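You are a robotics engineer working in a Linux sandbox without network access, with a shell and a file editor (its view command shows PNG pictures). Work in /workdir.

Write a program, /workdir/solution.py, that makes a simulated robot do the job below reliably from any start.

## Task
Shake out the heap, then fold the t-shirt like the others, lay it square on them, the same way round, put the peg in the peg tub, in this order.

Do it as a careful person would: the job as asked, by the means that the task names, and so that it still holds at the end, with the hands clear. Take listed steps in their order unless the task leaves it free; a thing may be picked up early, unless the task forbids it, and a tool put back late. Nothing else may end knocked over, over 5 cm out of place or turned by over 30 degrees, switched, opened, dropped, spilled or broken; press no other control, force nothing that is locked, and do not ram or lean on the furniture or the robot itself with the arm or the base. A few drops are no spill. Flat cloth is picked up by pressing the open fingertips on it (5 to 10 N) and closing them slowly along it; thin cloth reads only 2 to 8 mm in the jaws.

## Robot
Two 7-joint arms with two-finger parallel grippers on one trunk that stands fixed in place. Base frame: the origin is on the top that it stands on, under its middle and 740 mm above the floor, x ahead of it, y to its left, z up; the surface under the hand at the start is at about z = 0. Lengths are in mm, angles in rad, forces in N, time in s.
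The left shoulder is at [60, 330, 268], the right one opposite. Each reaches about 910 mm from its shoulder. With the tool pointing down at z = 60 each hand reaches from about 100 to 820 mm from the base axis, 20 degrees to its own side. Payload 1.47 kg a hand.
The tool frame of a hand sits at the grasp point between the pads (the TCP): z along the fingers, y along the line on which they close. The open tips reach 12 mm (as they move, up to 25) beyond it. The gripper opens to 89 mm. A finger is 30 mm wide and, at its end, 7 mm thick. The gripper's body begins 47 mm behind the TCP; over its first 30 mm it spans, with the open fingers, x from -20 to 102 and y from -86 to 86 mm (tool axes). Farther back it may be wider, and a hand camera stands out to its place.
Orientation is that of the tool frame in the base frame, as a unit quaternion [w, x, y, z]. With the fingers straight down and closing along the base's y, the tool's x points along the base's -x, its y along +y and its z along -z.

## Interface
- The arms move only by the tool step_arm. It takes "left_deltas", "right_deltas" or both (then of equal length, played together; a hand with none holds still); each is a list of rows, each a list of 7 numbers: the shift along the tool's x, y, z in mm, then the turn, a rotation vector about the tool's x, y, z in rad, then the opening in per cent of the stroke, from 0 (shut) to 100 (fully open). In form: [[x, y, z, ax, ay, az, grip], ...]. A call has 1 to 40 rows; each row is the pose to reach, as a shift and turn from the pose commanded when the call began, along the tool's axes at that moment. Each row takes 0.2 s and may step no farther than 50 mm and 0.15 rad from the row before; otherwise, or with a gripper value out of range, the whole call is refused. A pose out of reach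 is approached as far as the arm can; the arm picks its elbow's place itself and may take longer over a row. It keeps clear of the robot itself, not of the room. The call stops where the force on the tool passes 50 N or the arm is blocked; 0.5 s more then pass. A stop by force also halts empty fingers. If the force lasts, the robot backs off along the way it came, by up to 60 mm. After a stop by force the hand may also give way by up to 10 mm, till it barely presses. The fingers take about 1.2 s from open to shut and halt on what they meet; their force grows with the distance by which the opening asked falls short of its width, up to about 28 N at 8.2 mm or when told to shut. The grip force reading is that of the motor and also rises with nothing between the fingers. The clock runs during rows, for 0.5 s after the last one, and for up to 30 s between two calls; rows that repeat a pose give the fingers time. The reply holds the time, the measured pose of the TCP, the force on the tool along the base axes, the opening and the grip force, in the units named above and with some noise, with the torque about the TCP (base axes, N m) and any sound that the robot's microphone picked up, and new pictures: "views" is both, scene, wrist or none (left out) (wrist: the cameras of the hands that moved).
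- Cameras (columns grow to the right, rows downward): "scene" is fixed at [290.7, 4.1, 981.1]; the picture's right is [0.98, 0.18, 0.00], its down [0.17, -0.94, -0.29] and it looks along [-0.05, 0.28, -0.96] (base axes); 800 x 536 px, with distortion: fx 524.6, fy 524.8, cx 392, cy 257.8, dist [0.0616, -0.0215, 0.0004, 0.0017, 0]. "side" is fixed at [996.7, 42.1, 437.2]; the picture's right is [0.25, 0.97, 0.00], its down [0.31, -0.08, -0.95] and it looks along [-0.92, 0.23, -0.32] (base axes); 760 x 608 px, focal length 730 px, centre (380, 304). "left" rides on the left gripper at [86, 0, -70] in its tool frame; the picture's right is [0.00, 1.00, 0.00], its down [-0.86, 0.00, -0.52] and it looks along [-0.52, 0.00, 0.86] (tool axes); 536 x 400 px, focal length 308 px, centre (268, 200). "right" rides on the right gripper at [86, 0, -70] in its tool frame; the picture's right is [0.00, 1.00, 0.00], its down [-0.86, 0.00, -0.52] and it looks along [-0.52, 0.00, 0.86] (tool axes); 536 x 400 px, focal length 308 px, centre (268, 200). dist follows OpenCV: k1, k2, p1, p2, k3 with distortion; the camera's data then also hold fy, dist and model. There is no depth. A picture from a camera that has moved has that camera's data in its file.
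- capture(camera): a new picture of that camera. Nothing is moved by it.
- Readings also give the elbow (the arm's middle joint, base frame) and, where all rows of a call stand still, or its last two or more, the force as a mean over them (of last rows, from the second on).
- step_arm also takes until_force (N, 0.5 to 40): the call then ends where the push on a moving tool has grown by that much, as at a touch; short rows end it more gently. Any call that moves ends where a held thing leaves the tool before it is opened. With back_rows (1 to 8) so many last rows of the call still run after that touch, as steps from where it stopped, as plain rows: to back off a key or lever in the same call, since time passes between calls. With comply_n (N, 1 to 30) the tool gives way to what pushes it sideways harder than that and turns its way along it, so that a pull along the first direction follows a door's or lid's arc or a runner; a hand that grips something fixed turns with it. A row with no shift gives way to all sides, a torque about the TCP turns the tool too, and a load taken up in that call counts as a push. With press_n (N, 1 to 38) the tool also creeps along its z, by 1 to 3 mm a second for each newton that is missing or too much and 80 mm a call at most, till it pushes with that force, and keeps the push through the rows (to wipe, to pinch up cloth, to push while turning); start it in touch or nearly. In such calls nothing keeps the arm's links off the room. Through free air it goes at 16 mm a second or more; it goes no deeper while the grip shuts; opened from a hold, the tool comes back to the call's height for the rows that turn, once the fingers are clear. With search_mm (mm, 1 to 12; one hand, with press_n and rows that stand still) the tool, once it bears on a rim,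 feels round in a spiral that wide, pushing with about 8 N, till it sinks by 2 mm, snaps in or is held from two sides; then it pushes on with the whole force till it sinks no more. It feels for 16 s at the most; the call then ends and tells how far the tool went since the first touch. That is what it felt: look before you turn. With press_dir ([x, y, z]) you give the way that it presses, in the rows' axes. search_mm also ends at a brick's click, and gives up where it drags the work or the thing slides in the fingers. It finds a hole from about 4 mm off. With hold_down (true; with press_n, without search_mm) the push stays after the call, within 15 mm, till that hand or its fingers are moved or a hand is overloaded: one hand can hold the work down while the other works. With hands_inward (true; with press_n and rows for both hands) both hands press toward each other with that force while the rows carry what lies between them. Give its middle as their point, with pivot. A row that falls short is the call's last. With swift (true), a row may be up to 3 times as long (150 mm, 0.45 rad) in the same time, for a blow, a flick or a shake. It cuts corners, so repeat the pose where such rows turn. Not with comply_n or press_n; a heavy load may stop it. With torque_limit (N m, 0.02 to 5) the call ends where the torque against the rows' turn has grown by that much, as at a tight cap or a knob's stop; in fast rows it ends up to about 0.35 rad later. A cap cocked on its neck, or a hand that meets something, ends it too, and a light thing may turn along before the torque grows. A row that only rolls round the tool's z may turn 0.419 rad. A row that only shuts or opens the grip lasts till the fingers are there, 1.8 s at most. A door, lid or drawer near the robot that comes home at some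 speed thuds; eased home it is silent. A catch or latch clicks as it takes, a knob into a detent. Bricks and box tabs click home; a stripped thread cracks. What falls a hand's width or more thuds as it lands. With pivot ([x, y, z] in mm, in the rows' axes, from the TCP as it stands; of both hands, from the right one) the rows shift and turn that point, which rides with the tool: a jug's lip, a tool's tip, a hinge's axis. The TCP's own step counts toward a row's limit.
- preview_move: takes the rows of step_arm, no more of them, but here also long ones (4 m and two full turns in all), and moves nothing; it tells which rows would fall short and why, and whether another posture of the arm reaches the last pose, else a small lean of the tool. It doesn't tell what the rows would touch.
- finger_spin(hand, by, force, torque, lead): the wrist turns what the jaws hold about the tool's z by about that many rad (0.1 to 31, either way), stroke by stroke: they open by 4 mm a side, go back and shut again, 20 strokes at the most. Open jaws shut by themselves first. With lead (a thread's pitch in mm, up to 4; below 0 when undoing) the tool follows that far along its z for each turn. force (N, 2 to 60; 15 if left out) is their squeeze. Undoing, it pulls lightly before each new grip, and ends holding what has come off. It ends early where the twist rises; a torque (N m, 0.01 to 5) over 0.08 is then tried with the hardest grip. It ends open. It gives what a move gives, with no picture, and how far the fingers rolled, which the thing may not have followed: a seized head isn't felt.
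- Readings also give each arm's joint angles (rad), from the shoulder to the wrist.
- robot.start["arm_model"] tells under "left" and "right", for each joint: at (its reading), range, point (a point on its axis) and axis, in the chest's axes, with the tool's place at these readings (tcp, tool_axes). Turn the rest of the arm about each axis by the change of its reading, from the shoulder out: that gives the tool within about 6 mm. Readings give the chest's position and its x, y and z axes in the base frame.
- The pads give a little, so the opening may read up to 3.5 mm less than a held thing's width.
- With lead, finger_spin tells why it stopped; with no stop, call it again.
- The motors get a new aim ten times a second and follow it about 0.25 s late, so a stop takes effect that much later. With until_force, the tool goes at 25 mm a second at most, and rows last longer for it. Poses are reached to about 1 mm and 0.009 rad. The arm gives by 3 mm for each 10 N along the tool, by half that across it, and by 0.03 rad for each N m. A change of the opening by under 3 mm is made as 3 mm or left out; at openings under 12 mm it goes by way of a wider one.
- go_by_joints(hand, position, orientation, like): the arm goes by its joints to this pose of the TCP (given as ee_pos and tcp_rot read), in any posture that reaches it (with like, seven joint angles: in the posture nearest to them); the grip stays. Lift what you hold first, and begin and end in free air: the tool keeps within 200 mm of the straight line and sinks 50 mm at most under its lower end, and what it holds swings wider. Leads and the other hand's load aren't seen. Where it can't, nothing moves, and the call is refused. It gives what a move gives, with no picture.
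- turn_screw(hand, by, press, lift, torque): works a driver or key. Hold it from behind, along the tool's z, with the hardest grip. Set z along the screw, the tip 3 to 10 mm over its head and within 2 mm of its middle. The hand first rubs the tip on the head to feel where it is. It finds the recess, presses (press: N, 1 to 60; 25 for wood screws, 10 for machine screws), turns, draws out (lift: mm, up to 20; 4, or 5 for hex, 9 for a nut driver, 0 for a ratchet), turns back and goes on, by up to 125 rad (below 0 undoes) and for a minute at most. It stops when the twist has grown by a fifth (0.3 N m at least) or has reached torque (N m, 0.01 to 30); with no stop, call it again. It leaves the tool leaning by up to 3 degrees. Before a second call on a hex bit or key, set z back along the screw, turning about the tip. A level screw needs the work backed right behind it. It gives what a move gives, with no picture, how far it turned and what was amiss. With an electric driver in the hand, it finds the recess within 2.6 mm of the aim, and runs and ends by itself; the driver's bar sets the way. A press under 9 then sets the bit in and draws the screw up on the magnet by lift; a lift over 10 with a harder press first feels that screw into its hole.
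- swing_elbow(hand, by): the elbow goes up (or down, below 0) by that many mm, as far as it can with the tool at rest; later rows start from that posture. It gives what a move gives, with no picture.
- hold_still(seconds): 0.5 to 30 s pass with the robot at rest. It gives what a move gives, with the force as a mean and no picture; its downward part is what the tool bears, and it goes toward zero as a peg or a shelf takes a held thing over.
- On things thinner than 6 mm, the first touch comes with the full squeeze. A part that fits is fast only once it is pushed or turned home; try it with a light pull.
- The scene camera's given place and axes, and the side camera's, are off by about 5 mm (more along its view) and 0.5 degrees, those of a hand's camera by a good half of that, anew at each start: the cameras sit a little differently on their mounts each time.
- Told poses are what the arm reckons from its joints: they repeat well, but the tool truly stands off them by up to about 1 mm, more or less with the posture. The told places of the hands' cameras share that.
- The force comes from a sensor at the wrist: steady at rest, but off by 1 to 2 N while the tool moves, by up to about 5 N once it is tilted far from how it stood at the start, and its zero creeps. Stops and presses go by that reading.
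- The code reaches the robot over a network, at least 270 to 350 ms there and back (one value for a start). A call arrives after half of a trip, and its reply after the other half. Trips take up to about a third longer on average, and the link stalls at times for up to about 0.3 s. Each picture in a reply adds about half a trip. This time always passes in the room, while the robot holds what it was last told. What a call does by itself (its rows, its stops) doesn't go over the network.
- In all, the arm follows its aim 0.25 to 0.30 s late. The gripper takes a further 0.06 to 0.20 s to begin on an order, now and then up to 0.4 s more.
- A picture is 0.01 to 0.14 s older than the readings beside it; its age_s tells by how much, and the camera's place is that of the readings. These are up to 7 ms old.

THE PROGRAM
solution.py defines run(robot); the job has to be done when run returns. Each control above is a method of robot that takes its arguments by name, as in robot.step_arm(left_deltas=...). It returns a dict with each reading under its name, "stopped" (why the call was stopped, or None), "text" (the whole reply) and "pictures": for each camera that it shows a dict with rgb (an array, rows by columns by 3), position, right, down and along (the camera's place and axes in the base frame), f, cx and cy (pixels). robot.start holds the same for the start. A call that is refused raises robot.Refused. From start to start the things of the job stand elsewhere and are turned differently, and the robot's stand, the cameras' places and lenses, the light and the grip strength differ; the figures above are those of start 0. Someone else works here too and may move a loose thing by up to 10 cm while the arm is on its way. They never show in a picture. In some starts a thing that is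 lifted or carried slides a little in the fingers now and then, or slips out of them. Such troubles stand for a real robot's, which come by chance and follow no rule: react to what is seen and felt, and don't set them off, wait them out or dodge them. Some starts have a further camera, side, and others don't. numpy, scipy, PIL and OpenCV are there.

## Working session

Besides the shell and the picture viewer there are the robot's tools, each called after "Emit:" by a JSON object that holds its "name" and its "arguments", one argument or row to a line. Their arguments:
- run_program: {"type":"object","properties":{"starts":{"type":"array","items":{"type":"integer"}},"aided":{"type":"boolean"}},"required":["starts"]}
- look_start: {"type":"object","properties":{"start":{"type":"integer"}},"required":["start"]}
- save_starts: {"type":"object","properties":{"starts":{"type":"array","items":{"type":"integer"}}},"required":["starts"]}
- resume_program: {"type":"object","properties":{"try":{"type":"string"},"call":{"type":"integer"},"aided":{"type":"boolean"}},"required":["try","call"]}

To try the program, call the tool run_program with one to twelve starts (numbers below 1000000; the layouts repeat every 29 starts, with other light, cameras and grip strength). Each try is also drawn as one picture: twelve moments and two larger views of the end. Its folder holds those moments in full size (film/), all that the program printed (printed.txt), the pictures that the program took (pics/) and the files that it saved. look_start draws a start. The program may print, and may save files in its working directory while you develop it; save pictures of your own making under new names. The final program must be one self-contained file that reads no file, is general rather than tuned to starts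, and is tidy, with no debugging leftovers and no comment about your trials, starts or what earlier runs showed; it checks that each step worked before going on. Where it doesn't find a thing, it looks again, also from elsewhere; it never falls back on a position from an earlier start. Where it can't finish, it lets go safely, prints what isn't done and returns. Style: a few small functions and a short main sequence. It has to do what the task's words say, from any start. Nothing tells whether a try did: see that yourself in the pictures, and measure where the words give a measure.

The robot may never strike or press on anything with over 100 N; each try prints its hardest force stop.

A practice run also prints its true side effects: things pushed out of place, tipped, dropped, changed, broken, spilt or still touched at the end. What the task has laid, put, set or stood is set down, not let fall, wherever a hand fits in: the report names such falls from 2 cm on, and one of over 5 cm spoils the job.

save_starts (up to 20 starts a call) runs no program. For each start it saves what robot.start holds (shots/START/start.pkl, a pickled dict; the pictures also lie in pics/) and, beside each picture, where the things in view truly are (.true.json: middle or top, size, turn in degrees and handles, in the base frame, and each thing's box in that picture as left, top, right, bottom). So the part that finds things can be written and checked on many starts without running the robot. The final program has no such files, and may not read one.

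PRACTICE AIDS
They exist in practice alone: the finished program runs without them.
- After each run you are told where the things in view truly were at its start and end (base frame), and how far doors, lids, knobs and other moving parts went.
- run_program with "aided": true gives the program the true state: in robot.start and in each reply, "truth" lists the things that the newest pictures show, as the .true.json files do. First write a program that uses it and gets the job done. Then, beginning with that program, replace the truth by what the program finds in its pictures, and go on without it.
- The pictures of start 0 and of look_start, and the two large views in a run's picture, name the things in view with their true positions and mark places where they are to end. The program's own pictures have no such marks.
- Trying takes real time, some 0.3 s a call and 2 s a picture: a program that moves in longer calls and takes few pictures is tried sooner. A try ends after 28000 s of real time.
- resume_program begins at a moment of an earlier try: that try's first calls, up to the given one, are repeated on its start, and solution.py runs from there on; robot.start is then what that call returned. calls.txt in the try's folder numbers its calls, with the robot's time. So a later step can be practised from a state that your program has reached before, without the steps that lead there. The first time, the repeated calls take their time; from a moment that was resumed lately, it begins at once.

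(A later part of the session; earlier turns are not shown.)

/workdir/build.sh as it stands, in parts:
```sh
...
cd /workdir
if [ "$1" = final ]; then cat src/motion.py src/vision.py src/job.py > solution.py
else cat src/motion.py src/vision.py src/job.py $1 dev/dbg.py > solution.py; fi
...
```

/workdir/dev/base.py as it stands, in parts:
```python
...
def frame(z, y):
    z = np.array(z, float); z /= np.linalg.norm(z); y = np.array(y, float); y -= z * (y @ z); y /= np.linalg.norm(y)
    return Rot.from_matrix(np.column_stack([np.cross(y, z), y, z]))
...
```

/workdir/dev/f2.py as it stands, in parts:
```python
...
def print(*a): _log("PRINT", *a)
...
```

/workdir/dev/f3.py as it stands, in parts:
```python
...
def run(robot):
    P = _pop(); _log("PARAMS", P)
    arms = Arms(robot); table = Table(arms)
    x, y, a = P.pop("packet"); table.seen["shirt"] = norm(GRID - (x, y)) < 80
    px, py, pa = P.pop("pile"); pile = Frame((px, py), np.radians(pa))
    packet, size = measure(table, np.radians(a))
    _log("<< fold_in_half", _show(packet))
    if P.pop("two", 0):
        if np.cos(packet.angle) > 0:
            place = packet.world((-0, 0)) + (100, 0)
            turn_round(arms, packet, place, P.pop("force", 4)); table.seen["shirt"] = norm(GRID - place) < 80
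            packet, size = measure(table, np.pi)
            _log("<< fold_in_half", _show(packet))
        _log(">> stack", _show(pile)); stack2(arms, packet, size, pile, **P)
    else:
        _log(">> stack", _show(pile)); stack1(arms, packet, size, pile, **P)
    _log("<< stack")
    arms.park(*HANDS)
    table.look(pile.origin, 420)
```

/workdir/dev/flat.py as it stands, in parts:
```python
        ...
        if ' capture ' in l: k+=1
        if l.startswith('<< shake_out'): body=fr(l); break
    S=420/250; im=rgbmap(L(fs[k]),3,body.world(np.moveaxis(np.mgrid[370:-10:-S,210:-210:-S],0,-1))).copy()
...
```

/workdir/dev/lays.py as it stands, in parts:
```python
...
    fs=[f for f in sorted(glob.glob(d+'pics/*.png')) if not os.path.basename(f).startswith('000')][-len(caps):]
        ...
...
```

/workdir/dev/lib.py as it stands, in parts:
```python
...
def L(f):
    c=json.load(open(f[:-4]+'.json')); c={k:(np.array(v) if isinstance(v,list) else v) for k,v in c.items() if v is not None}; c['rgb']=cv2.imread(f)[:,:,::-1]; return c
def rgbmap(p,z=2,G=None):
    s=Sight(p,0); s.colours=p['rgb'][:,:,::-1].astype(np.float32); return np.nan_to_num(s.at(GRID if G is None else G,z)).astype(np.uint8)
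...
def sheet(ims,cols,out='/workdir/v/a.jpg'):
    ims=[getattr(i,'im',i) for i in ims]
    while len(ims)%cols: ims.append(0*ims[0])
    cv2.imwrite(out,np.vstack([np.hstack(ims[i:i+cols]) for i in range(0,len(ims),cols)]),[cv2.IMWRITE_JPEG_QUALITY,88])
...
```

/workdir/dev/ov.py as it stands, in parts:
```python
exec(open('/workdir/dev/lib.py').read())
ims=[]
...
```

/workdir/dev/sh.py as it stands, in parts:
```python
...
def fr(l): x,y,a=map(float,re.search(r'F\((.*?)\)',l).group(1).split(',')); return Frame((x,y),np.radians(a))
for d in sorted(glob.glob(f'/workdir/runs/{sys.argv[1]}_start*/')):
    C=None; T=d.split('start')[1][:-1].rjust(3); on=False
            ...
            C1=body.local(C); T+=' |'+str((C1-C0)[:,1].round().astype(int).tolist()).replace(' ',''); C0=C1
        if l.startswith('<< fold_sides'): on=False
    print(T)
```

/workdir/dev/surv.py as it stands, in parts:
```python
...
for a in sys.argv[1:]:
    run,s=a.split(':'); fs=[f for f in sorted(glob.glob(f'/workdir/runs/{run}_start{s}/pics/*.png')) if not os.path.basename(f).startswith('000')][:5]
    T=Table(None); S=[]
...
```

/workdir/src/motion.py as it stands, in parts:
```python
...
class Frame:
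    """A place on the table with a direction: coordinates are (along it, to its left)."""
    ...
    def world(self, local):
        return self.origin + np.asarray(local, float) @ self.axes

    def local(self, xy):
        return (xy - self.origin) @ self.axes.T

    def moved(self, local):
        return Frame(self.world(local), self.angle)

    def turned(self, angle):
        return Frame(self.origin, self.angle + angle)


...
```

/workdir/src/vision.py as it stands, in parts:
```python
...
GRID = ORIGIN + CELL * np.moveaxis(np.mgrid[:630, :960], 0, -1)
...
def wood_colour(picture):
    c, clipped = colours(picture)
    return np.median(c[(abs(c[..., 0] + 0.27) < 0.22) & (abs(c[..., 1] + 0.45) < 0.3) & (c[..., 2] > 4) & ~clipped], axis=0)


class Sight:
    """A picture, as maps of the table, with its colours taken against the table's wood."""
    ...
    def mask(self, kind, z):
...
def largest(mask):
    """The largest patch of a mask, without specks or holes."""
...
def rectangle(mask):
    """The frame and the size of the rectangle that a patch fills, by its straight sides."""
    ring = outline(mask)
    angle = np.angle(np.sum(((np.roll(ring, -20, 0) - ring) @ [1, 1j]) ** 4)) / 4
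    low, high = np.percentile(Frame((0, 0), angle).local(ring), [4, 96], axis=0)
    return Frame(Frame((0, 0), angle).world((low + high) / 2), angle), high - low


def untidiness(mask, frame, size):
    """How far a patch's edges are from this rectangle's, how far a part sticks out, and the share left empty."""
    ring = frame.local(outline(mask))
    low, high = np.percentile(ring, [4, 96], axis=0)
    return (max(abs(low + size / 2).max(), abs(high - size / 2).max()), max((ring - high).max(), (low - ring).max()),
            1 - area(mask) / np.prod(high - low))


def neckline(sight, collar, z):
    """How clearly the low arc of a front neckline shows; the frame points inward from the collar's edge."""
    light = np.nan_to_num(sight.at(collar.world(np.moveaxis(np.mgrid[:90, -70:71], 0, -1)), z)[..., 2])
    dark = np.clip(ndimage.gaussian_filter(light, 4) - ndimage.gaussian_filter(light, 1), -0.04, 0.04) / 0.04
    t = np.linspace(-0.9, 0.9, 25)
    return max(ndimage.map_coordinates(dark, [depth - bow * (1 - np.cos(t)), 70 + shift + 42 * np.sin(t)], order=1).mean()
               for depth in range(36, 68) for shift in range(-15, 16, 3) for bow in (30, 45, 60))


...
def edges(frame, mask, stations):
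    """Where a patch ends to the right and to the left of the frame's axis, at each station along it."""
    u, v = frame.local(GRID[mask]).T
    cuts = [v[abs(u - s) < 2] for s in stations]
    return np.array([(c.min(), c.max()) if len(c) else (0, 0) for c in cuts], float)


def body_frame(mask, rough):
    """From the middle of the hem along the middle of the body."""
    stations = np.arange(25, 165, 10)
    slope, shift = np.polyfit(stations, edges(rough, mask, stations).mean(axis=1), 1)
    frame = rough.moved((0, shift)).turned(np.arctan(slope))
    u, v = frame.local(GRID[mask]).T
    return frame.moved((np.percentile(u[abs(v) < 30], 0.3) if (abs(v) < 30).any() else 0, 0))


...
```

View /workdir/v/a.jpg

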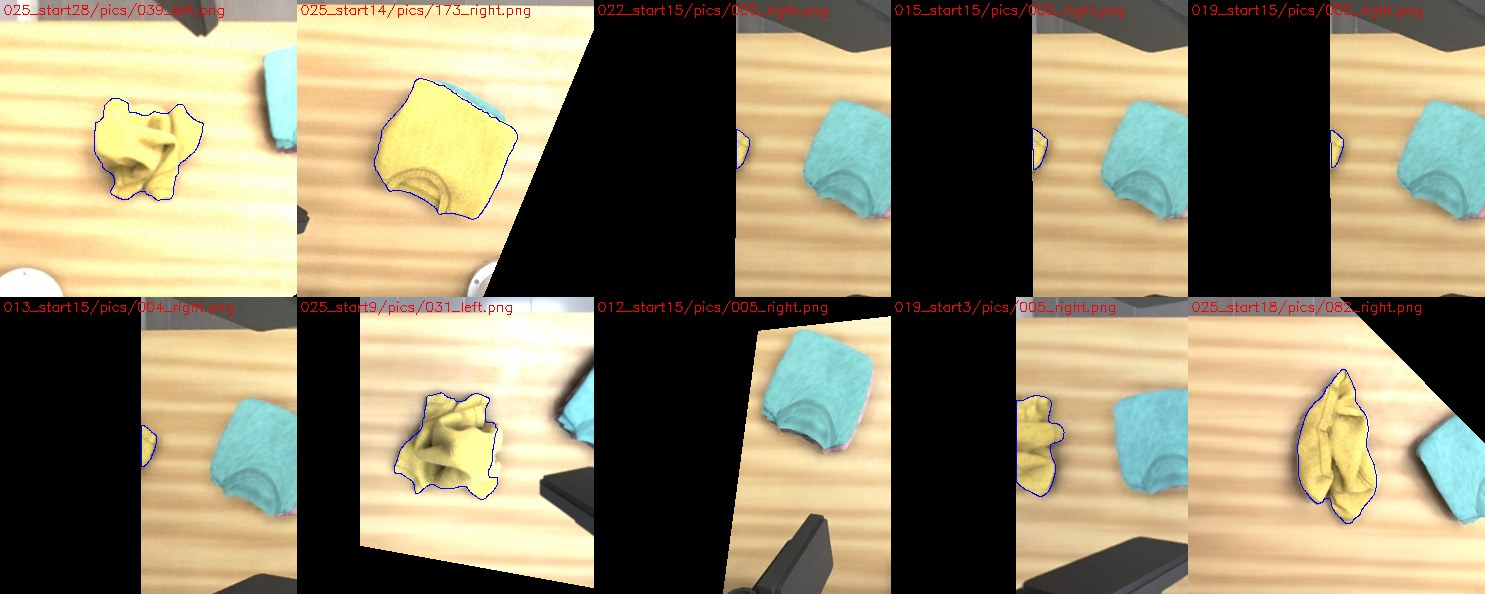

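Emit:
{"name": "run_program", "arguments": {
  "starts": [5,13,24,28,14,12,21,25],
  "aided": true
}}

```text
start 5: the program ran to its end; ended at 1081 s after 446 calls; force stops 0; side effects: none; picture: runs/027_start5/film.png
truly, at the start (base frame, mm): yellow t-shirt middle [278.0, 72.0, 32.0], its own corners (two of the hem, then the upper outer ends) [[333.0, 108.0, 2.0], [294.0, 93.0, 2.0], [199.0, 121.0, 4.0], [314.0, -20.0, 1.0]], the middle of its top edge [198.0, 27.0, 9.0], 25% lying open; peg middle [372.0, 420.0, 8.0], turned 90.0 degrees; peg tub top [218.0, 358.0, 4.0], turned 102.0 degrees; peg tub middle [218.0, 358.0, 25.0], turned 102.0 degrees
truly, at the end (base frame, mm): yellow t-shirt middle [281.0, -252.0, 55.0], its own corners (two of the hem, then the upper outer ends) [[237.0, -318.0, 46.0], [213.0, -244.0, 60.0], [302.0, -260.0, 53.0], [269.0, -224.0, 49.0]], the middle of its top edge [205.0, -312.0, 42.0], 30% lying open; peg middle [221.0, 359.0, 12.0], turned 100.0 degrees; peg tub top [221.0, 358.0, 4.0], turned 102.0 degrees; folded teal t-shirt middle [267.0, -257.0, 30.0], turned 123.0 degrees; peg tub middle [221.0, 358.0, 25.0], turned 102.0 degrees; folded pink t-shirt middle [264.0, -267.0, 10.0], turned 123.0 degrees

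start 13: the program ran to its end; ended at 1121 s after 470 calls; force stops 0; side effects: none; picture: runs/027_start13/film.png
truly, at the start (base frame, mm): yellow t-shirt middle [378.0, 72.0, 32.0], its own corners (two of the hem, then the upper outer ends) [[433.0, 108.0, 2.0], [394.0, 93.0, 2.0], [299.0, 121.0, 4.0], [414.0, -20.0, 1.0]], the middle of its top edge [298.0, 27.0, 9.0], 25% lying open; peg middle [437.0, 373.0, 8.0], turned 50.0 degrees; peg tub top [307.0, 354.0, 4.0], turned 96.0 degrees; peg tub middle [307.0, 354.0, 25.0], turned 96.0 degrees; folded teal t-shirt middle [429.0, -232.0, 30.0], turned 120.0 degrees; folded pink t-shirt middle [425.0, -241.0, 10.0], turned 118.0 degrees
truly, at the end (base frame, mm): yellow t-shirt middle [440.0, -223.0, 55.0], its own corners (two of the hem, then the upper outer ends) [[426.0, -309.0, 52.0], [365.0, -215.0, 45.0], [453.0, -228.0, 64.0], [474.0, -265.0, 53.0]], the middle of its top edge [357.0, -273.0, 42.0], 29% lying open; peg middle [307.0, 352.0, 12.0], turned 9.0 degrees; peg tub top [307.0, 354.0, 4.0], turned 96.0 degrees; peg tub middle [307.0, 354.0, 25.0], turned 96.0 degrees; folded teal t-shirt middle [431.0, -230.0, 30.0], turned 119.0 degrees; folded pink t-shirt middle [427.0, -240.0, 10.0], turned 117.0 degrees

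start 24: the program ran to its end; ended at 1102 s after 467 calls; force stops 0; side effects: none; picture: runs/027_start24/film.png
truly, at the start (base frame, mm): yellow t-shirt middle [278.0, 72.0, 32.0], its own corners (two of the hem, then the upper outer ends) [[333.0, 108.0, 2.0], [294.0, 93.0, 2.0], [199.0, 121.0, 4.0], [314.0, -20.0, 1.0]], the middle of its top edge [198.0, 27.0, 9.0], 25% lying open; peg middle [403.0, 395.0, 8.0], turned -109.0 degrees; peg tub top [248.0, 384.0, 4.0], turned 73.0 degrees; peg tub middle [248.0, 384.0, 25.0], turned 73.0 degrees; folded teal t-shirt middle [323.0, -229.0, 30.0], turned 81.0 degrees
truly, at the end (base frame, mm): yellow t-shirt middle [327.0, 77.0, 8.0], its own corners (two of the hem, then the upper outer ends) [[176.0, -47.0, 6.0], [145.0, 132.0, 2.0], [332.0, 148.0, 1.0], [420.0, -5.0, 1.0]], the middle of its top edge [478.0, 143.0, 13.0], 77% lying open; peg middle [249.0, 387.0, 12.0], turned -105.0 degrees; peg tub top [250.0, 384.0, 4.0], turned 73.0 degrees; folded teal t-shirt middle [323.0, -229.0, 30.0], turned 81.0 degrees; peg tub middle [250.0, 384.0, 25.0], turned 73.0 degrees; folded pink t-shirt middle [315.0, -224.0, 10.0], turned 79.0 degrees

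start 28: the program ran to its end; ended at 794 s after 339 calls; force stops 0; side effects: none; picture: runs/027_start28/film.png
truly, at the start (base frame, mm): yellow t-shirt middle [328.0, 122.0, 32.0], its own corners (two of the hem, then the upper outer ends) [[383.0, 158.0, 2.0], [344.0, 143.0, 2.0], [249.0, 171.0, 4.0], [364.0, 30.0, 1.0]], the middle of its top edge [248.0, 77.0, 9.0], 25% lying open; peg middle [426.0, 432.0, 8.0], turned 92.0 degrees; peg tub top [258.0, 468.0, 4.0], turned 74.0 degrees; peg tub middle [258.0, 468.0, 25.0], turned 74.0 degrees; folded teal t-shirt middle [418.0, -164.0, 30.0], turned 102.0 degrees; folded pink t-shirt middle [409.0, -175.0, 10.0], turned 99.0 degrees
truly, at the end (base frame, mm): yellow t-shirt middle [433.0, -163.0, 54.0], its own corners (two of the hem, then the upper outer ends) [[383.0, -256.0, 27.0], [369.0, -118.0, 52.0], [439.0, -95.0, 49.0], [393.0, -170.0, 63.0]], the middle of its top edge [339.0, -165.0, 44.0], 31% lying open; peg middle [260.0, 470.0, 12.0], turned 73.0 degrees; peg tub top [258.0, 468.0, 4.0], turned 74.0 degrees; peg tub middle [258.0, 468.0, 25.0], turned 74.0 degrees; folded teal t-shirt middle [419.0, -164.0, 30.0], turned 102.0 degrees; folded pink t-shirt middle [410.0, -175.0, 10.0], turned 99.0 degrees

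start 14: the program ran to its end; ended at 917 s after 376 calls; force stops 0; side effects: none; picture: runs/027_start14/film.png
truly, at the start (base frame, mm): yellow t-shirt middle [342.0, 98.0, 32.0], its own corners (two of the hem, then the upper outer ends) [[287.0, 62.0, 2.0], [326.0, 77.0, 2.0], [421.0, 48.0, 4.0], [306.0, 190.0, 1.0]], the middle of its top edge [422.0, 143.0, 9.0], 25% lying open; peg middle [412.0, 419.0, 8.0], turned -132.0 degrees; peg tub top [260.0, 503.0, 4.0], turned 74.0 degrees; peg tub middle [260.0, 503.0, 25.0], turned 74.0 degrees; folded teal t-shirt middle [325.0, -233.0, 30.0], turned 62.0 degrees; folded pink t-shirt middle [317.0, -232.0, 10.0], turned 59.0 degrees
truly, at the end (base frame, mm): yellow t-shirt middle [325.0, -233.0, 55.0], its own corners (two of the hem, then the upper outer ends) [[253.0, -232.0, 42.0], [305.0, -164.0, 43.0], [329.0, -231.0, 63.0], [298.0, -245.0, 59.0]], the middle of its top edge [251.0, -175.0, 38.0], 32% lying open; peg middle [264.0, 505.0, 12.0], turned -106.0 degrees; peg tub top [260.0, 503.0, 4.0], turned 74.0 degrees; folded teal t-shirt middle [325.0, -235.0, 30.0], turned 63.0 degrees; folded pink t-shirt middle [316.0, -233.0, 10.0], turned 61.0 degrees; peg tub middle [260.0, 503.0, 25.0], turned 74.0 degrees

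start 12: the program ran to its end; ended at 1431 s after 606 calls; force stops 0; side effects: none; picture: runs/027_start12/film.png
truly, at the start (base frame, mm): yellow t-shirt middle [428.0, 22.0, 32.0], its own corners (two of the hem, then the upper outer ends) [[483.0, 58.0, 2.0], [444.0, 43.0, 2.0], [349.0, 71.0, 4.0], [464.0, -70.0, 1.0]], the middle of its top edge [348.0, -23.0, 9.0], 25% lying open; peg middle [557.0, 339.0, 8.0], turned -150.0 degrees; peg tub top [431.0, 300.0, 4.0], turned 75.0 degrees; peg tub middle [431.0, 300.0, 25.0], turned 75.0 degrees; washing basket middle [197.0, 538.0, 38.0], turned -11.0 degrees
truly, at the end (base frame, mm): yellow t-shirt middle [327.0, -2.0, 10.0], its own corners (two of the hem, then the upper outer ends) [[173.0, 72.0, 5.0], [163.0, 35.0, 2.0], [361.0, 11.0, 2.0], [430.0, -43.0, 28.0]], the middle of its top edge [477.0, -10.0, 4.0], 70% lying open; peg middle [433.0, 302.0, 12.0], turned 167.0 degrees; peg tub top [431.0, 300.0, 4.0], turned 75.0 degrees; folded teal t-shirt middle [490.0, -303.0, 30.0], turned 113.0 degrees; peg tub middle [431.0, 300.0, 25.0], turned 75.0 degrees; folded pink t-shirt middle [483.0, -315.0, 10.0], turned 110.0 degrees; washing basket middle [197.0, 538.0, 38.0], turned -11.0 degrees

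start 21: the program ran to its end; ended at 1000 s after 410 calls; force stops 0; side effects: none; picture: runs/027_start21/film.png
truly, at the start (base frame, mm): yellow t-shirt middle [278.0, 72.0, 32.0], its own corners (two of the hem, then the upper outer ends) [[333.0, 108.0, 2.0], [294.0, 93.0, 2.0], [199.0, 121.0, 4.0], [314.0, -20.0, 1.0]], the middle of its top edge [198.0, 27.0, 9.0], 25% lying open; peg middle [362.0, 404.0, 8.0], turned -114.0 degrees; peg tub top [227.0, 394.0, 4.0], turned 107.0 degrees; peg tub middle [227.0, 394.0, 25.0], turned 107.0 degrees; folded teal t-shirt middle [335.0, -255.0, 30.0], turned 76.0 degrees; folded pink t-shirt middle [327.0, -248.0, 10.0], turned 73.0 degrees
truly, at the end (base frame, mm): yellow t-shirt middle [351.0, -263.0, 54.0], its own corners (two of the hem, then the upper outer ends) [[271.0, -282.0, 55.0], [305.0, -209.0, 55.0], [303.0, -250.0, 64.0], [366.0, -291.0, 50.0]], the middle of its top edge [267.0, -254.0, 44.0], 29% lying open; peg middle [228.0, 394.0, 12.0], turned -71.0 degrees; peg tub top [229.0, 395.0, 4.0], turned 107.0 degrees; folded teal t-shirt middle [336.0, -255.0, 30.0], turned 76.0 degrees; folded pink t-shirt middle [327.0, -248.0, 10.0], turned 73.0 degrees; peg tub middle [229.0, 395.0, 25.0], turned 107.0 degrees

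start 25: the program ran to its end; ended at 973 s after 418 calls; force stops 0; side effects: none; picture: runs/027_start25/film.png
truly, at the start (base frame, mm): yellow t-shirt middle [278.0, 72.0, 32.0], its own corners (two of the hem, then the upper outer ends) [[333.0, 108.0, 2.0], [294.0, 93.0, 2.0], [199.0, 121.0, 4.0], [314.0, -20.0, 1.0]], the middle of its top edge [198.0, 27.0, 9.0], 25% lying open; peg middle [385.0, 389.0, 8.0], turned 146.0 degrees; peg tub top [246.0, 387.0, 4.0], turned 57.0 degrees; peg tub middle [246.0, 387.0, 25.0], turned 57.0 degrees; folded teal t-shirt middle [348.0, -254.0, 30.0], turned 67.0 degrees; folded pink t-shirt middle [340.0, -250.0, 10.0], turned 64.0 degrees
truly, at the end (base frame, mm): yellow t-shirt middle [370.0, -263.0, 53.0], its own corners (two of the hem, then the upper outer ends) [[264.0, -285.0, 54.0], [330.0, -182.0, 46.0], [388.0, -221.0, 51.0], [390.0, -270.0, 52.0]], the middle of its top edge [285.0, -225.0, 42.0], 31% lying open; peg middle [249.0, 387.0, 12.0], turned 148.0 degrees; peg tub top [246.0, 388.0, 4.0], turned 57.0 degrees; folded teal t-shirt middle [349.0, -254.0, 30.0], turned 67.0 degrees; folded pink t-shirt middle [340.0, -250.0, 10.0], turned 64.0 degrees; peg tub middle [246.0, 388.0, 25.0], turned 57.0 degrees
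```

```bash
cd /workdir && cat > dev/fin.py <<'E'
# fin.py RUN [starts]: per cycle: flat, strip, packet, on pile
exec(open('/workdir/dev/lib.py').read())
PX=int(os.environ.get('H',190)); rows=[]
def fr(l): x,y,a=map(float,re.search(r'F\((.*?)\)',l).group(1).split(',')); return Frame((x,y),np.radians(a))
dirs=[f'/workdir/runs/{sys.argv[1]}_start{s}/' for s in sys.argv[2:]] or sorted(glob.glob(f'/workdir/runs/{sys.argv[1]}_start*/'),key=lambda d:int(d.split('start')[1][:-1]))
for d in dirs:
    r=d.split('start')[1][:-1]; lines=open(d+'log.txt').read().split('\n')
    caps=[l for l in lines if ' capture ' in l]
    fs=[f for f in sorted(glob.glob(d+'pics/*.png')) if not os.path.basename(f).startswith('000')][-len(caps):]
    wood={c:wood_colour(L([f for f in fs if c in f][0])) for c in ('left','right')}
    k=-1; C=[]; par=''; pend=False
    for l in lines:
        if l.startswith('PARAMS'): par=re.sub(r"[{}' A-Z_:]",'',l[7:])
        if l.startswith('>> fold_onto_pile'): M={'par':par,'lays':'','un':[],'end':'ok','col':''}; C.append(M)
        if ' capture ' in l: k+=1
        if not C: continue
        if l.startswith('>> spread'): M['lays']+='H' if '[18' in l else 'T'
        if l.startswith('>> bring_clear'): M['lays']+='c'
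        if l.startswith('!! spread'): M['lays']+='!'
        if l.startswith('<< shake_out'): M[0]=(k,fr(l).moved((170,0)),6,200)
        if l.startswith('<< fold_sides'): M[1]=(k,fr(l).moved((170,0)),8,200)
        if l.startswith('<< fold_in_half'): M[2]=(k,fr(l).turned(np.pi),22,130)
        if l.startswith('<< stack'): pend=True; pile=fr(l)
        if l.startswith('== folded_shirt') and pend: M[3]=(k,pile.turned(np.pi),55,130); pend=False; M['col']=l.split(',')[-1][:-1]
        if l.startswith('== untidiness'): M['un'].append('/'.join(f'{float(v)*(100 if i==2 else 1):.0f}' for i,v in enumerate(l[15:-1].split(','))))
        if l.startswith('!! fold_onto_pile'): M['end']=l[18:]
    for n,M in enumerate(C):
        ims=[]; T=f"{r:>4}.{n} {M['lays']:8} {M['par']}"
        for j in range(4):
            if j not in M: ims.append(np.zeros((PX,PX,3),np.uint8)); continue
            k,F,z,half=M[j]; p=L(fs[k]); s=Sight(p,wood['left' if 'left' in fs[k] else 'right']); m=largest(s.mask('shirt',z)); S=2*half/PX
            q=F.local(GRID[m])
            if j==1: T+=f" w{np.diff(edges(F,m,np.array([12,100,170,240,290])-170))[:,0].round().astype(int)}"
            if j>1: T+=f" |u{q[:,0].min():.0f}..{q[:,0].max():.0f} v{q[:,1].min():.0f}..{q[:,1].max():.0f}"
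            G=F.world(half-S*np.moveaxis(np.mgrid[:PX,:PX],0,-1)); im=rgbmap(p,z,G).copy()
            a,b=(89,81.5) if z>8 else (170,81)
            if j: cv2.rectangle(im,(int((half-b)/S),int((half-a)/S)),(int((half+b)/S),int((half+a)/S)),(255,0,0),1)
            cv2.putText(im,f'{r}.{n}',(3,14),0,.5,(0,0,255)); ims.append(im)
        print(T,*M['un'],M['col'],M['end'])
        if 0 in M: rows+=ims
sheet(rows,8)
E
python3 dev/fin.py 027
```

```text
   5.0 TH       53,72 w[139 155 154 153 140] |u-82..87 v-87..87 |u-88..92 v-80..93 14/9/6 6/5/10 8/5/8 0.98 ok
   5.1 cTTHHTHH 53,72 w[147 160 173 163 142] |u-82..86 v-87..89 |u-87..92 v-84..94 12/8/10 8/5/9 12/3/10 0.99 ok
  12.0 TTcTTcTH 60,72 w[136 150 153 143 132] |u-83..84 v-83..80 |u-89..85 v-84..81 13/6/8 2/2/8 6/5/8 0.82 ok
  12.1 cTTHHHHHHHHH 60,72  the shirt would not lie flat
  13.0 TH       60,72 w[142 154 160 153 142] |u-84..88 v-83..81 |u-80..96 v-86..78 13/5/6 2/5/7 8/5/5 1.00 ok
  13.1 cTTTTTTH 53,72 w[151 157 160 152 139] |u-83..91 v-84..83 |u-85..93 v-86..81 12/11/10 3/7/8 5/6/8 0.99 ok
  14.0 TH       60,72 w[129 147 157 163 151] |u-83..87 v-84..83 |u-85..99 v-91..93 15/6/9 4/3/6 12/4/10 1.00 ok
  14.1 cTTHH    60,72 w[127 136 162 172 158] |u-81..81 v-87..89 |u-82..98 v-87..103 13/5/14 7/3/8 22/7/10 1.00 ok
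  21.0 THH      53,72 w[153 168 170 159 151] |u-83..85 v-83..83 |u-97..86 v-80..90 12/7/5 4/3/2 10/7/6 0.99 ok
  21.1 cTTHHH   60,72 w[139 151 155 159 145] |u-82..84 v-80..80 |u-92..86 v-79..89 10/8/5 4/4/6 9/6/7 0.99 ok
  24.0 TH       53,72 w[150 166 168 154 142] |u-83..84 v-87..85 |u-85..92 v-82..95 17/7/8 6/3/7 13/4/7 0.99 ok
  24.1 cTHHTTTTTHHH 60,72  the shirt would not lie flat
  25.0 TTTH     60,72 w[140 150 160 156 142] |u-84..88 v-83..82 |u-85..95 v-85..86 12/5/8 3/5/9 5/2/4 0.99 ok
  25.1 cTTH     53,72 w[155 173 176 170 153] |u-83..84 v-91..90 |u-95..81 v-90..90 15/6/7 9/4/7 9/3/6 0.99 ok
  28.0 THH      53,72 w[149 156 158 150 138] |u-82..83 v-90..82 |u-92..87 v-89..111 10/6/5 4/8/7 28/7/11 0.69 the shirt on the pile is not neat
  28.1 cTH      53,72 w[151 160 161 146 129] |u-83..85 v-86..84 |u-92..91 v-84..108 4/9/7 4/4/11 25/6/13 0.41 the shirt on the pile is not neat
```

View /workdir/v/a.jpg

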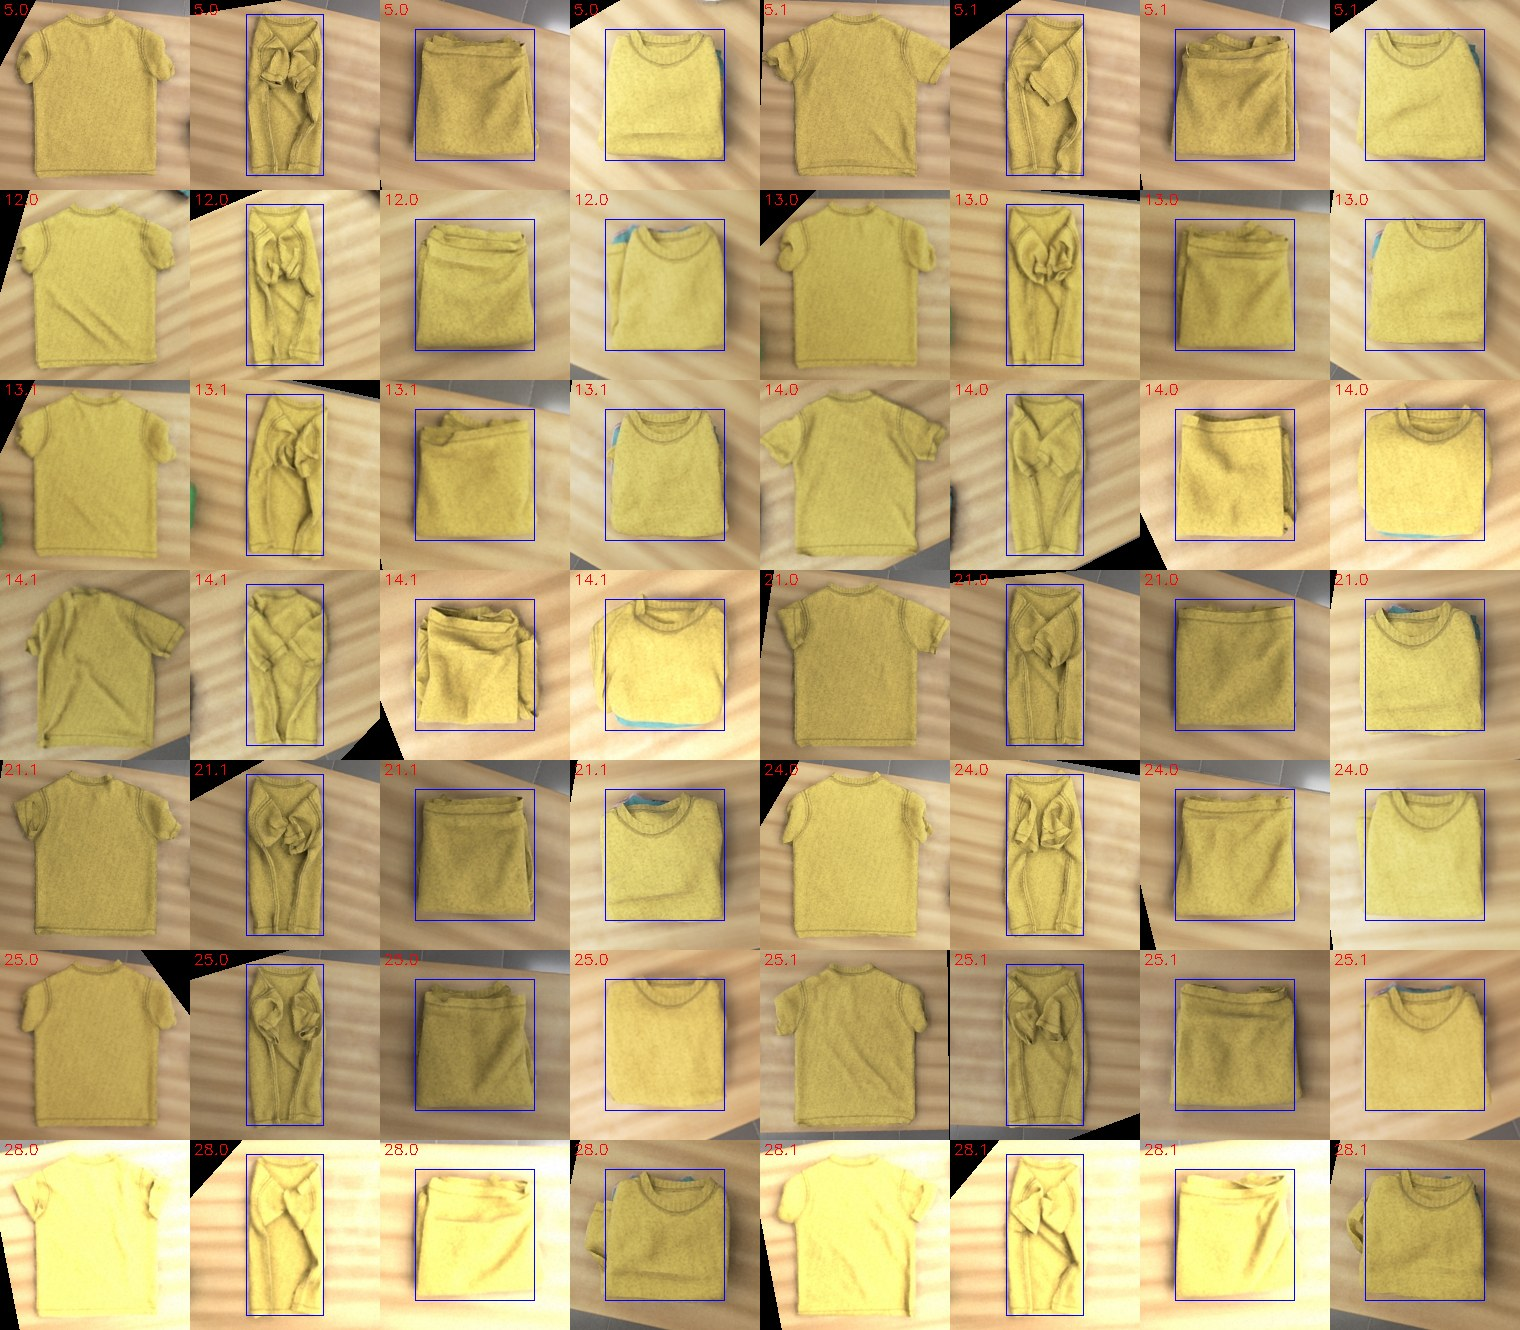

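```bash
cd /workdir && cat dev/lays.py; N=9 python3 dev/lays.py 027 12 24; grep -E "^(==|>> spread|>> bring|!!|PRINT)" runs/027_start12/log.txt | sed -n '45,80p' | cut -c1-150
```

```text
# lays.py RUN starts: the picture before each spread / slide, with pinch points
exec(open('/workdir/dev/lib.py').read())
ims=[]; N=int(os.environ.get('N',8)); R=float(os.environ.get('R',2.8))
for s in sys.argv[2:]:
    d=f'/workdir/runs/{sys.argv[1]}_start{s}/'; lines=open(d+'log.txt').read().split('\n'); caps=[l for l in lines if ' capture ' in l]
    fs=[f for f in sorted(glob.glob(d+'pics/*.png')) if not os.path.basename(f).startswith('000')][-len(caps):]
    k=-1; row=[]; note=''
    for l in lines:
        if ' capture ' in l: k+=1
        if l.startswith('== find_hem'): c=Canvas(L(fs[k]),(370,60),300,res=R); c.text(s+note); note=''; row.append(c)
        if l.startswith('== front_is_up'): c.text('front' if 'True' in l else 'back',1)
        if l.startswith('>> spread'):
            for x,y in re.findall(r'\[(-?[\d.]+), (-?[\d.]+)\]',l)[:2]: c.dot((float(x),float(y)))
        if l.startswith('== place_for') and row:
            x,y,a=map(float,re.search(r'F\((.*?)\)',l).group(1).split(',')); F=Frame((x,y),np.radians(a)); c.line(F.world([(0,120),(0,-120),(0,0),(-300,0)]),closed=False)
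        if l.startswith('!! spread'): note=' '+l[10:24]
    ims+=[c.im for c in row]; ims+=[0*c.im]*(-len(row)%N if os.environ.get('PAD') else 0)
sheet(ims,N)
== find_hem None
>> spread (,,([563.1, -10.8],[427.5, 34.9]),[[5, 0], [5, 190], [-45, 170], [-50, 130], [-255, 135], [-255, 0]],0.00)
== place_for F(592,32,-0)
== find_hem None
>> spread (,,([450.9, 38.1],[592.1, 120.2]),[[5, 0], [5, 190], [-45, 170], [-50, 130], [-255, 135], [-255, 0]],0.00)
== place_for F(592,32,-0)
== find_hem [[623.6, -78.8], [631.1, 125.6]]
== body_frame F(623,22,181)
== front_is_up True
== is_flat False
>> spread (,,[[613.8, -73.5], [620.9, 121.0]],[[18, 0], [18, 126], [-165, 126], [-168, 165], [-232, 192], [-270, 105], [-310, 45], [-310, 0]],3.14)
== place_for F(192,48,163)
== find_hem [[209.4, 156.7], [138.3, -49.2]]
== body_frame F(162,52,-17)
== front_is_up True
== is_flat False
>> spread (,,[[217.2, 148.7], [149.4, -47.7]],[[18, 0], [18, 126], [-165, 126], [-168, 165], [-232, 192], [-270, 105], [-310, 45], [-310, 0]],0.00)
== place_for F(560,0,-0)
== find_hem [[590.5, -111.9], [595.1, 112.6]]
== body_frame F(594,-4,178)
== front_is_up False
== is_flat False
>> spread (,,[[580.6, -106.7], [585.0, 107.8]],[[18, 0], [18, 126], [-165, 126], [-168, 165], [-232, 192], [-270, 105], [-310, 45], [-310, 0]],0.00)
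== place_for F(560,0,-0)
== find_hem [[579.8, -121.9], [584.6, 118.0]]
== body_frame F(581,-4,178)
== front_is_up True
== is_flat False
>> spread (,,[[569.9, -116.7], [574.5, 113.2]],[[18, 0], [18, 126], [-165, 126], [-168, 165], [-232, 192], [-270, 105], [-310, 45], [-310, 0]],3.14)
== place_for F(192,48,163)
== find_hem [[199.7, 170.6], [123.5, -55.4]]
== body_frame F(152,55,-17)
== front_is_up False
== is_flat False
>> spread (,,[[207.5, 162.6], [134.6, -53.9]],[[18, 0], [18, 126], [-165, 126], [-168, 165], [-232, 192], [-270, 105], [-310, 45], [-310, 0]],3.14)
== place_for F(192,48,163)
```

View /workdir/v/a.jpg

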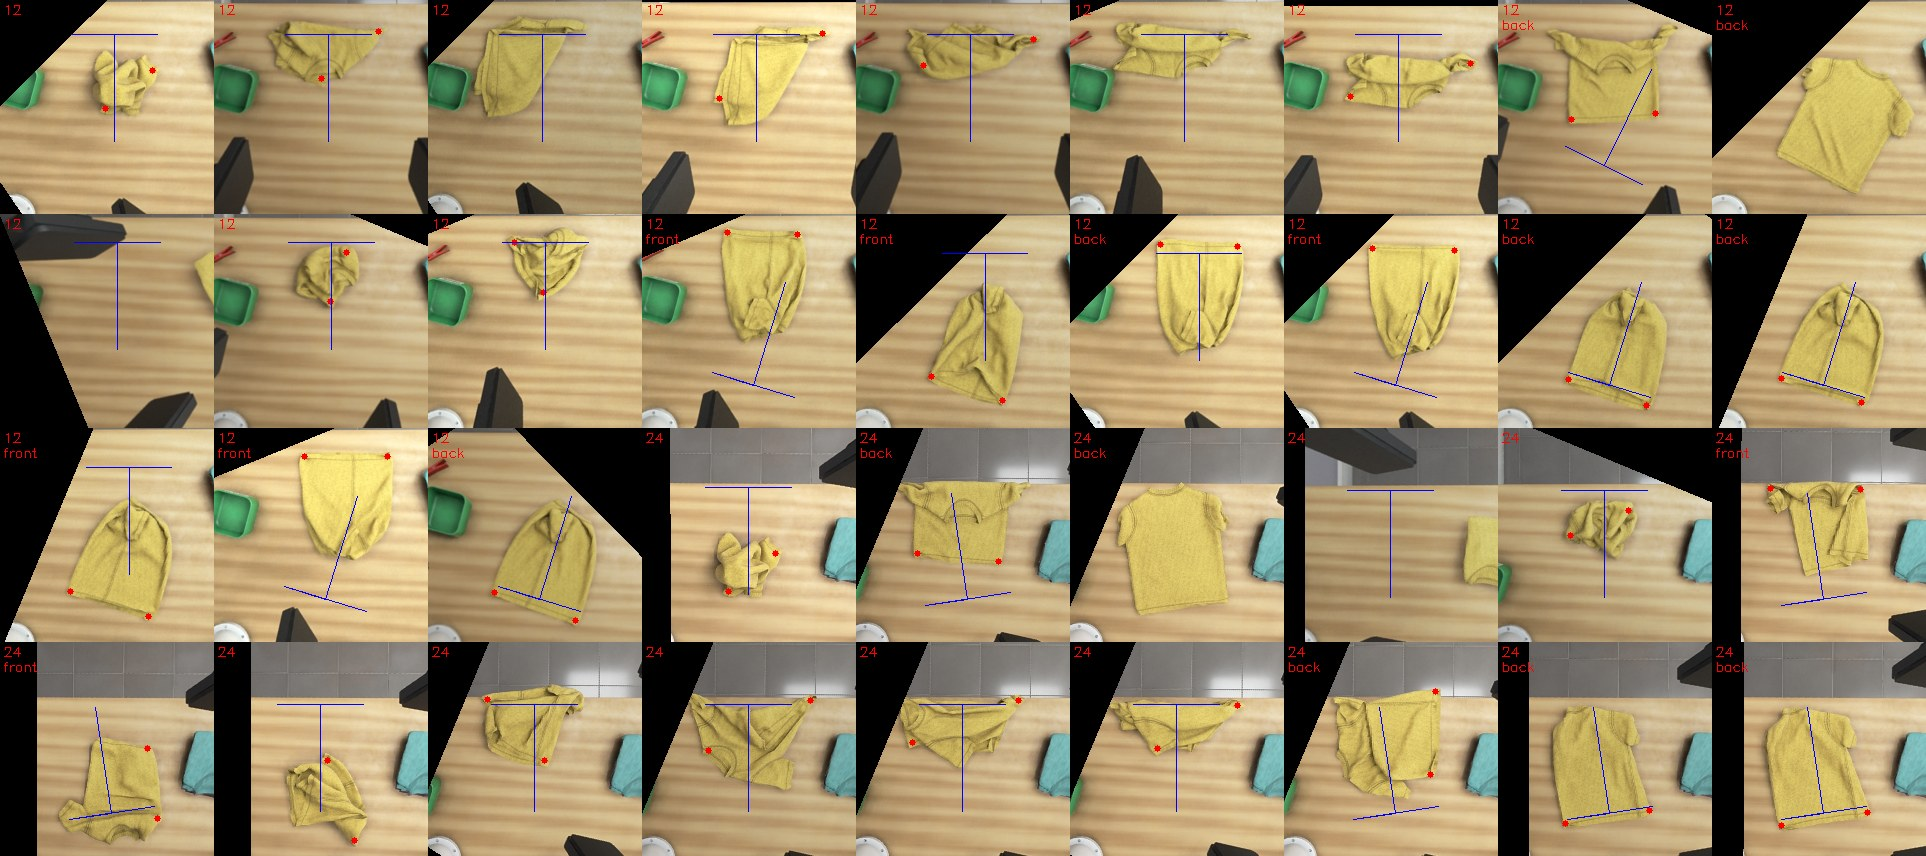

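```bash
cd /workdir && python3 - <<'E'
import re
v=open('src/vision.py').read()
old=v[v.index('def untidiness'):v.index('def neckline')]
v=v.replace(old,'')
new='''def untidiness(mask, frame, size):
    """How far a patch's size and edges are from this rectangle's, and how far a part sticks out of a side."""
    points = frame.local(GRID[mask])
    low, high = points.min(axis=0), points.max(axis=0)
    sides = [edges(frame.turned(k * np.pi / 2), mask, np.linspace(-0.4, 0.4, 17) * size[k]) for k in (0, 1)]
    usual = np.array([np.percentile(abs(side), 60, axis=0) for side in sides[::-1]])
    return abs(high - low - size).max(), abs([low, high] - np.outer([-0.5, 0.5], size)).max(), (abs(np.transpose([low, high])) - usual).max()


'''
v=v.replace('def body_frame',new+'def body_frame')
open('src/vision.py','w').write(v)
s=open('dev/fin.py').read()
s=s.replace("""            G=F.world(half-S""","""            if j and os.environ.get('U'): T+=' ['+'/'.join(f'{x:.0f}' for x in untidiness(largest(s.mask('shirt',48)) if j==3 else m,F,np.array([[338,156],[168,160],[178,163]][j-1])))+']'
            G=F.world(half-S""")
open('dev/fin.py','w').write(s)
E
U=1 python3 dev/fin.py 027 | sed -E 's/w\[[^]]*\]//; s/\|u[^ ]* v[^ ]*//g' | cut -c1-70; for s in 5 13 14 21 25 28; do grep -o "top [0-9.]*" runs/027_start$s/log.txt | tail -1; done
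```

```text
   5.0 TH       53,72  [12/10/8]  [14/7/9]  [13/13/7] 14/9/6 6/5/10 8/
   5.1 cTTHHTHH 53,72  [18/11/19]  [16/9/6]  [18/14/7] 12/8/10 8/5/9 1
  12.0 TTcTTcTH 60,72  [13/7/10]  [3/3/9]  [5/5/12] 13/6/8 2/2/8 6/5/8
  12.1 cTTHHHHHHHHH 60,72  the shirt would not lie flat
  13.0 TH       60,72  [11/6/9]  [5/4/8]  [5/9/18] 13/5/6 2/5/7 8/5/5 
  13.1 cTTTTTTH 53,72  [20/11/20]  [8/7/8]  [8/7/10] 12/11/10 3/7/8 5/
  14.0 TH       60,72  [14/8/8]  [6/4/4]  [25/13/18] 15/6/9 4/3/6 12/4
  14.1 cTTHH    60,72  [22/11/20]  [16/9/9]  [30/24/20] 13/5/14 7/3/8 
  21.0 THH      53,72  [15/8/7]  [6/3/4]  [11/11/22] 12/7/5 4/3/2 10/7
  21.1 cTTHHH   60,72  [9/5/11]  [2/2/4]  [9/10/17] 10/8/5 4/4/6 9/6/7
  24.0 TH       53,72  [17/10/8]  [12/7/9]  [17/15/8] 17/7/8 6/3/7 13/
  24.1 cTHHTTTTTHHH 60,72  the shirt would not lie flat
  25.0 TTTH     60,72  [12/8/10]  [5/4/7]  [10/7/11] 12/5/8 3/5/9 5/2/
  25.1 cTTH     53,72  [25/12/9]  [21/11/8]  [21/11/20] 15/6/7 9/4/7 9
  28.0 THH      53,72  [7/5/10]  [12/10/14]  [40/31/15] 10/6/5 4/8/7 2
  28.1 cTH      53,72  [10/5/13]  [10/6/13]  [32/29/14] 4/9/7 4/4/11 2
top 76.0
top 77.0
top 77.0
top 75.0
top 71.0
top 76.0
```

```bash
cd /workdir && python3 - <<'E'
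import cv2,glob,numpy as np
ims=[]
for s in (5,13,14,21,25,28):
    fs=sorted(glob.glob(f'runs/027_start{s}/film/*'))
    if s==5: print([f.split('/')[-1] for f in fs], cv2.imread(f'runs/027_start{s}/film.png').shape)
E
```

```text
['00_0s.png', '01_28s.png', '02_66s.png', '03_116s.png', '04_171s.png', '05_242s.png', '06_374s.png', '07_519s.png', '08_680s.png', '09_797s.png', '10_936s.png', '11_1081s.png'] (1000, 1280, 3)
```

```bash
cd /workdir && cat > dev/ends.py <<'E'
import cv2,glob,sys,numpy as np
ds=[f'runs/{sys.argv[1]}_start{s}' for s in sys.argv[2:]]
ims=[cv2.imread(d+'/film.png')[-460:] for d in ds]
cv2.imwrite('v/a.jpg',np.vstack(ims),[cv2.IMWRITE_JPEG_QUALITY,88])
E
python3 dev/ends.py 027 21 28
```

```text
(no output)
```

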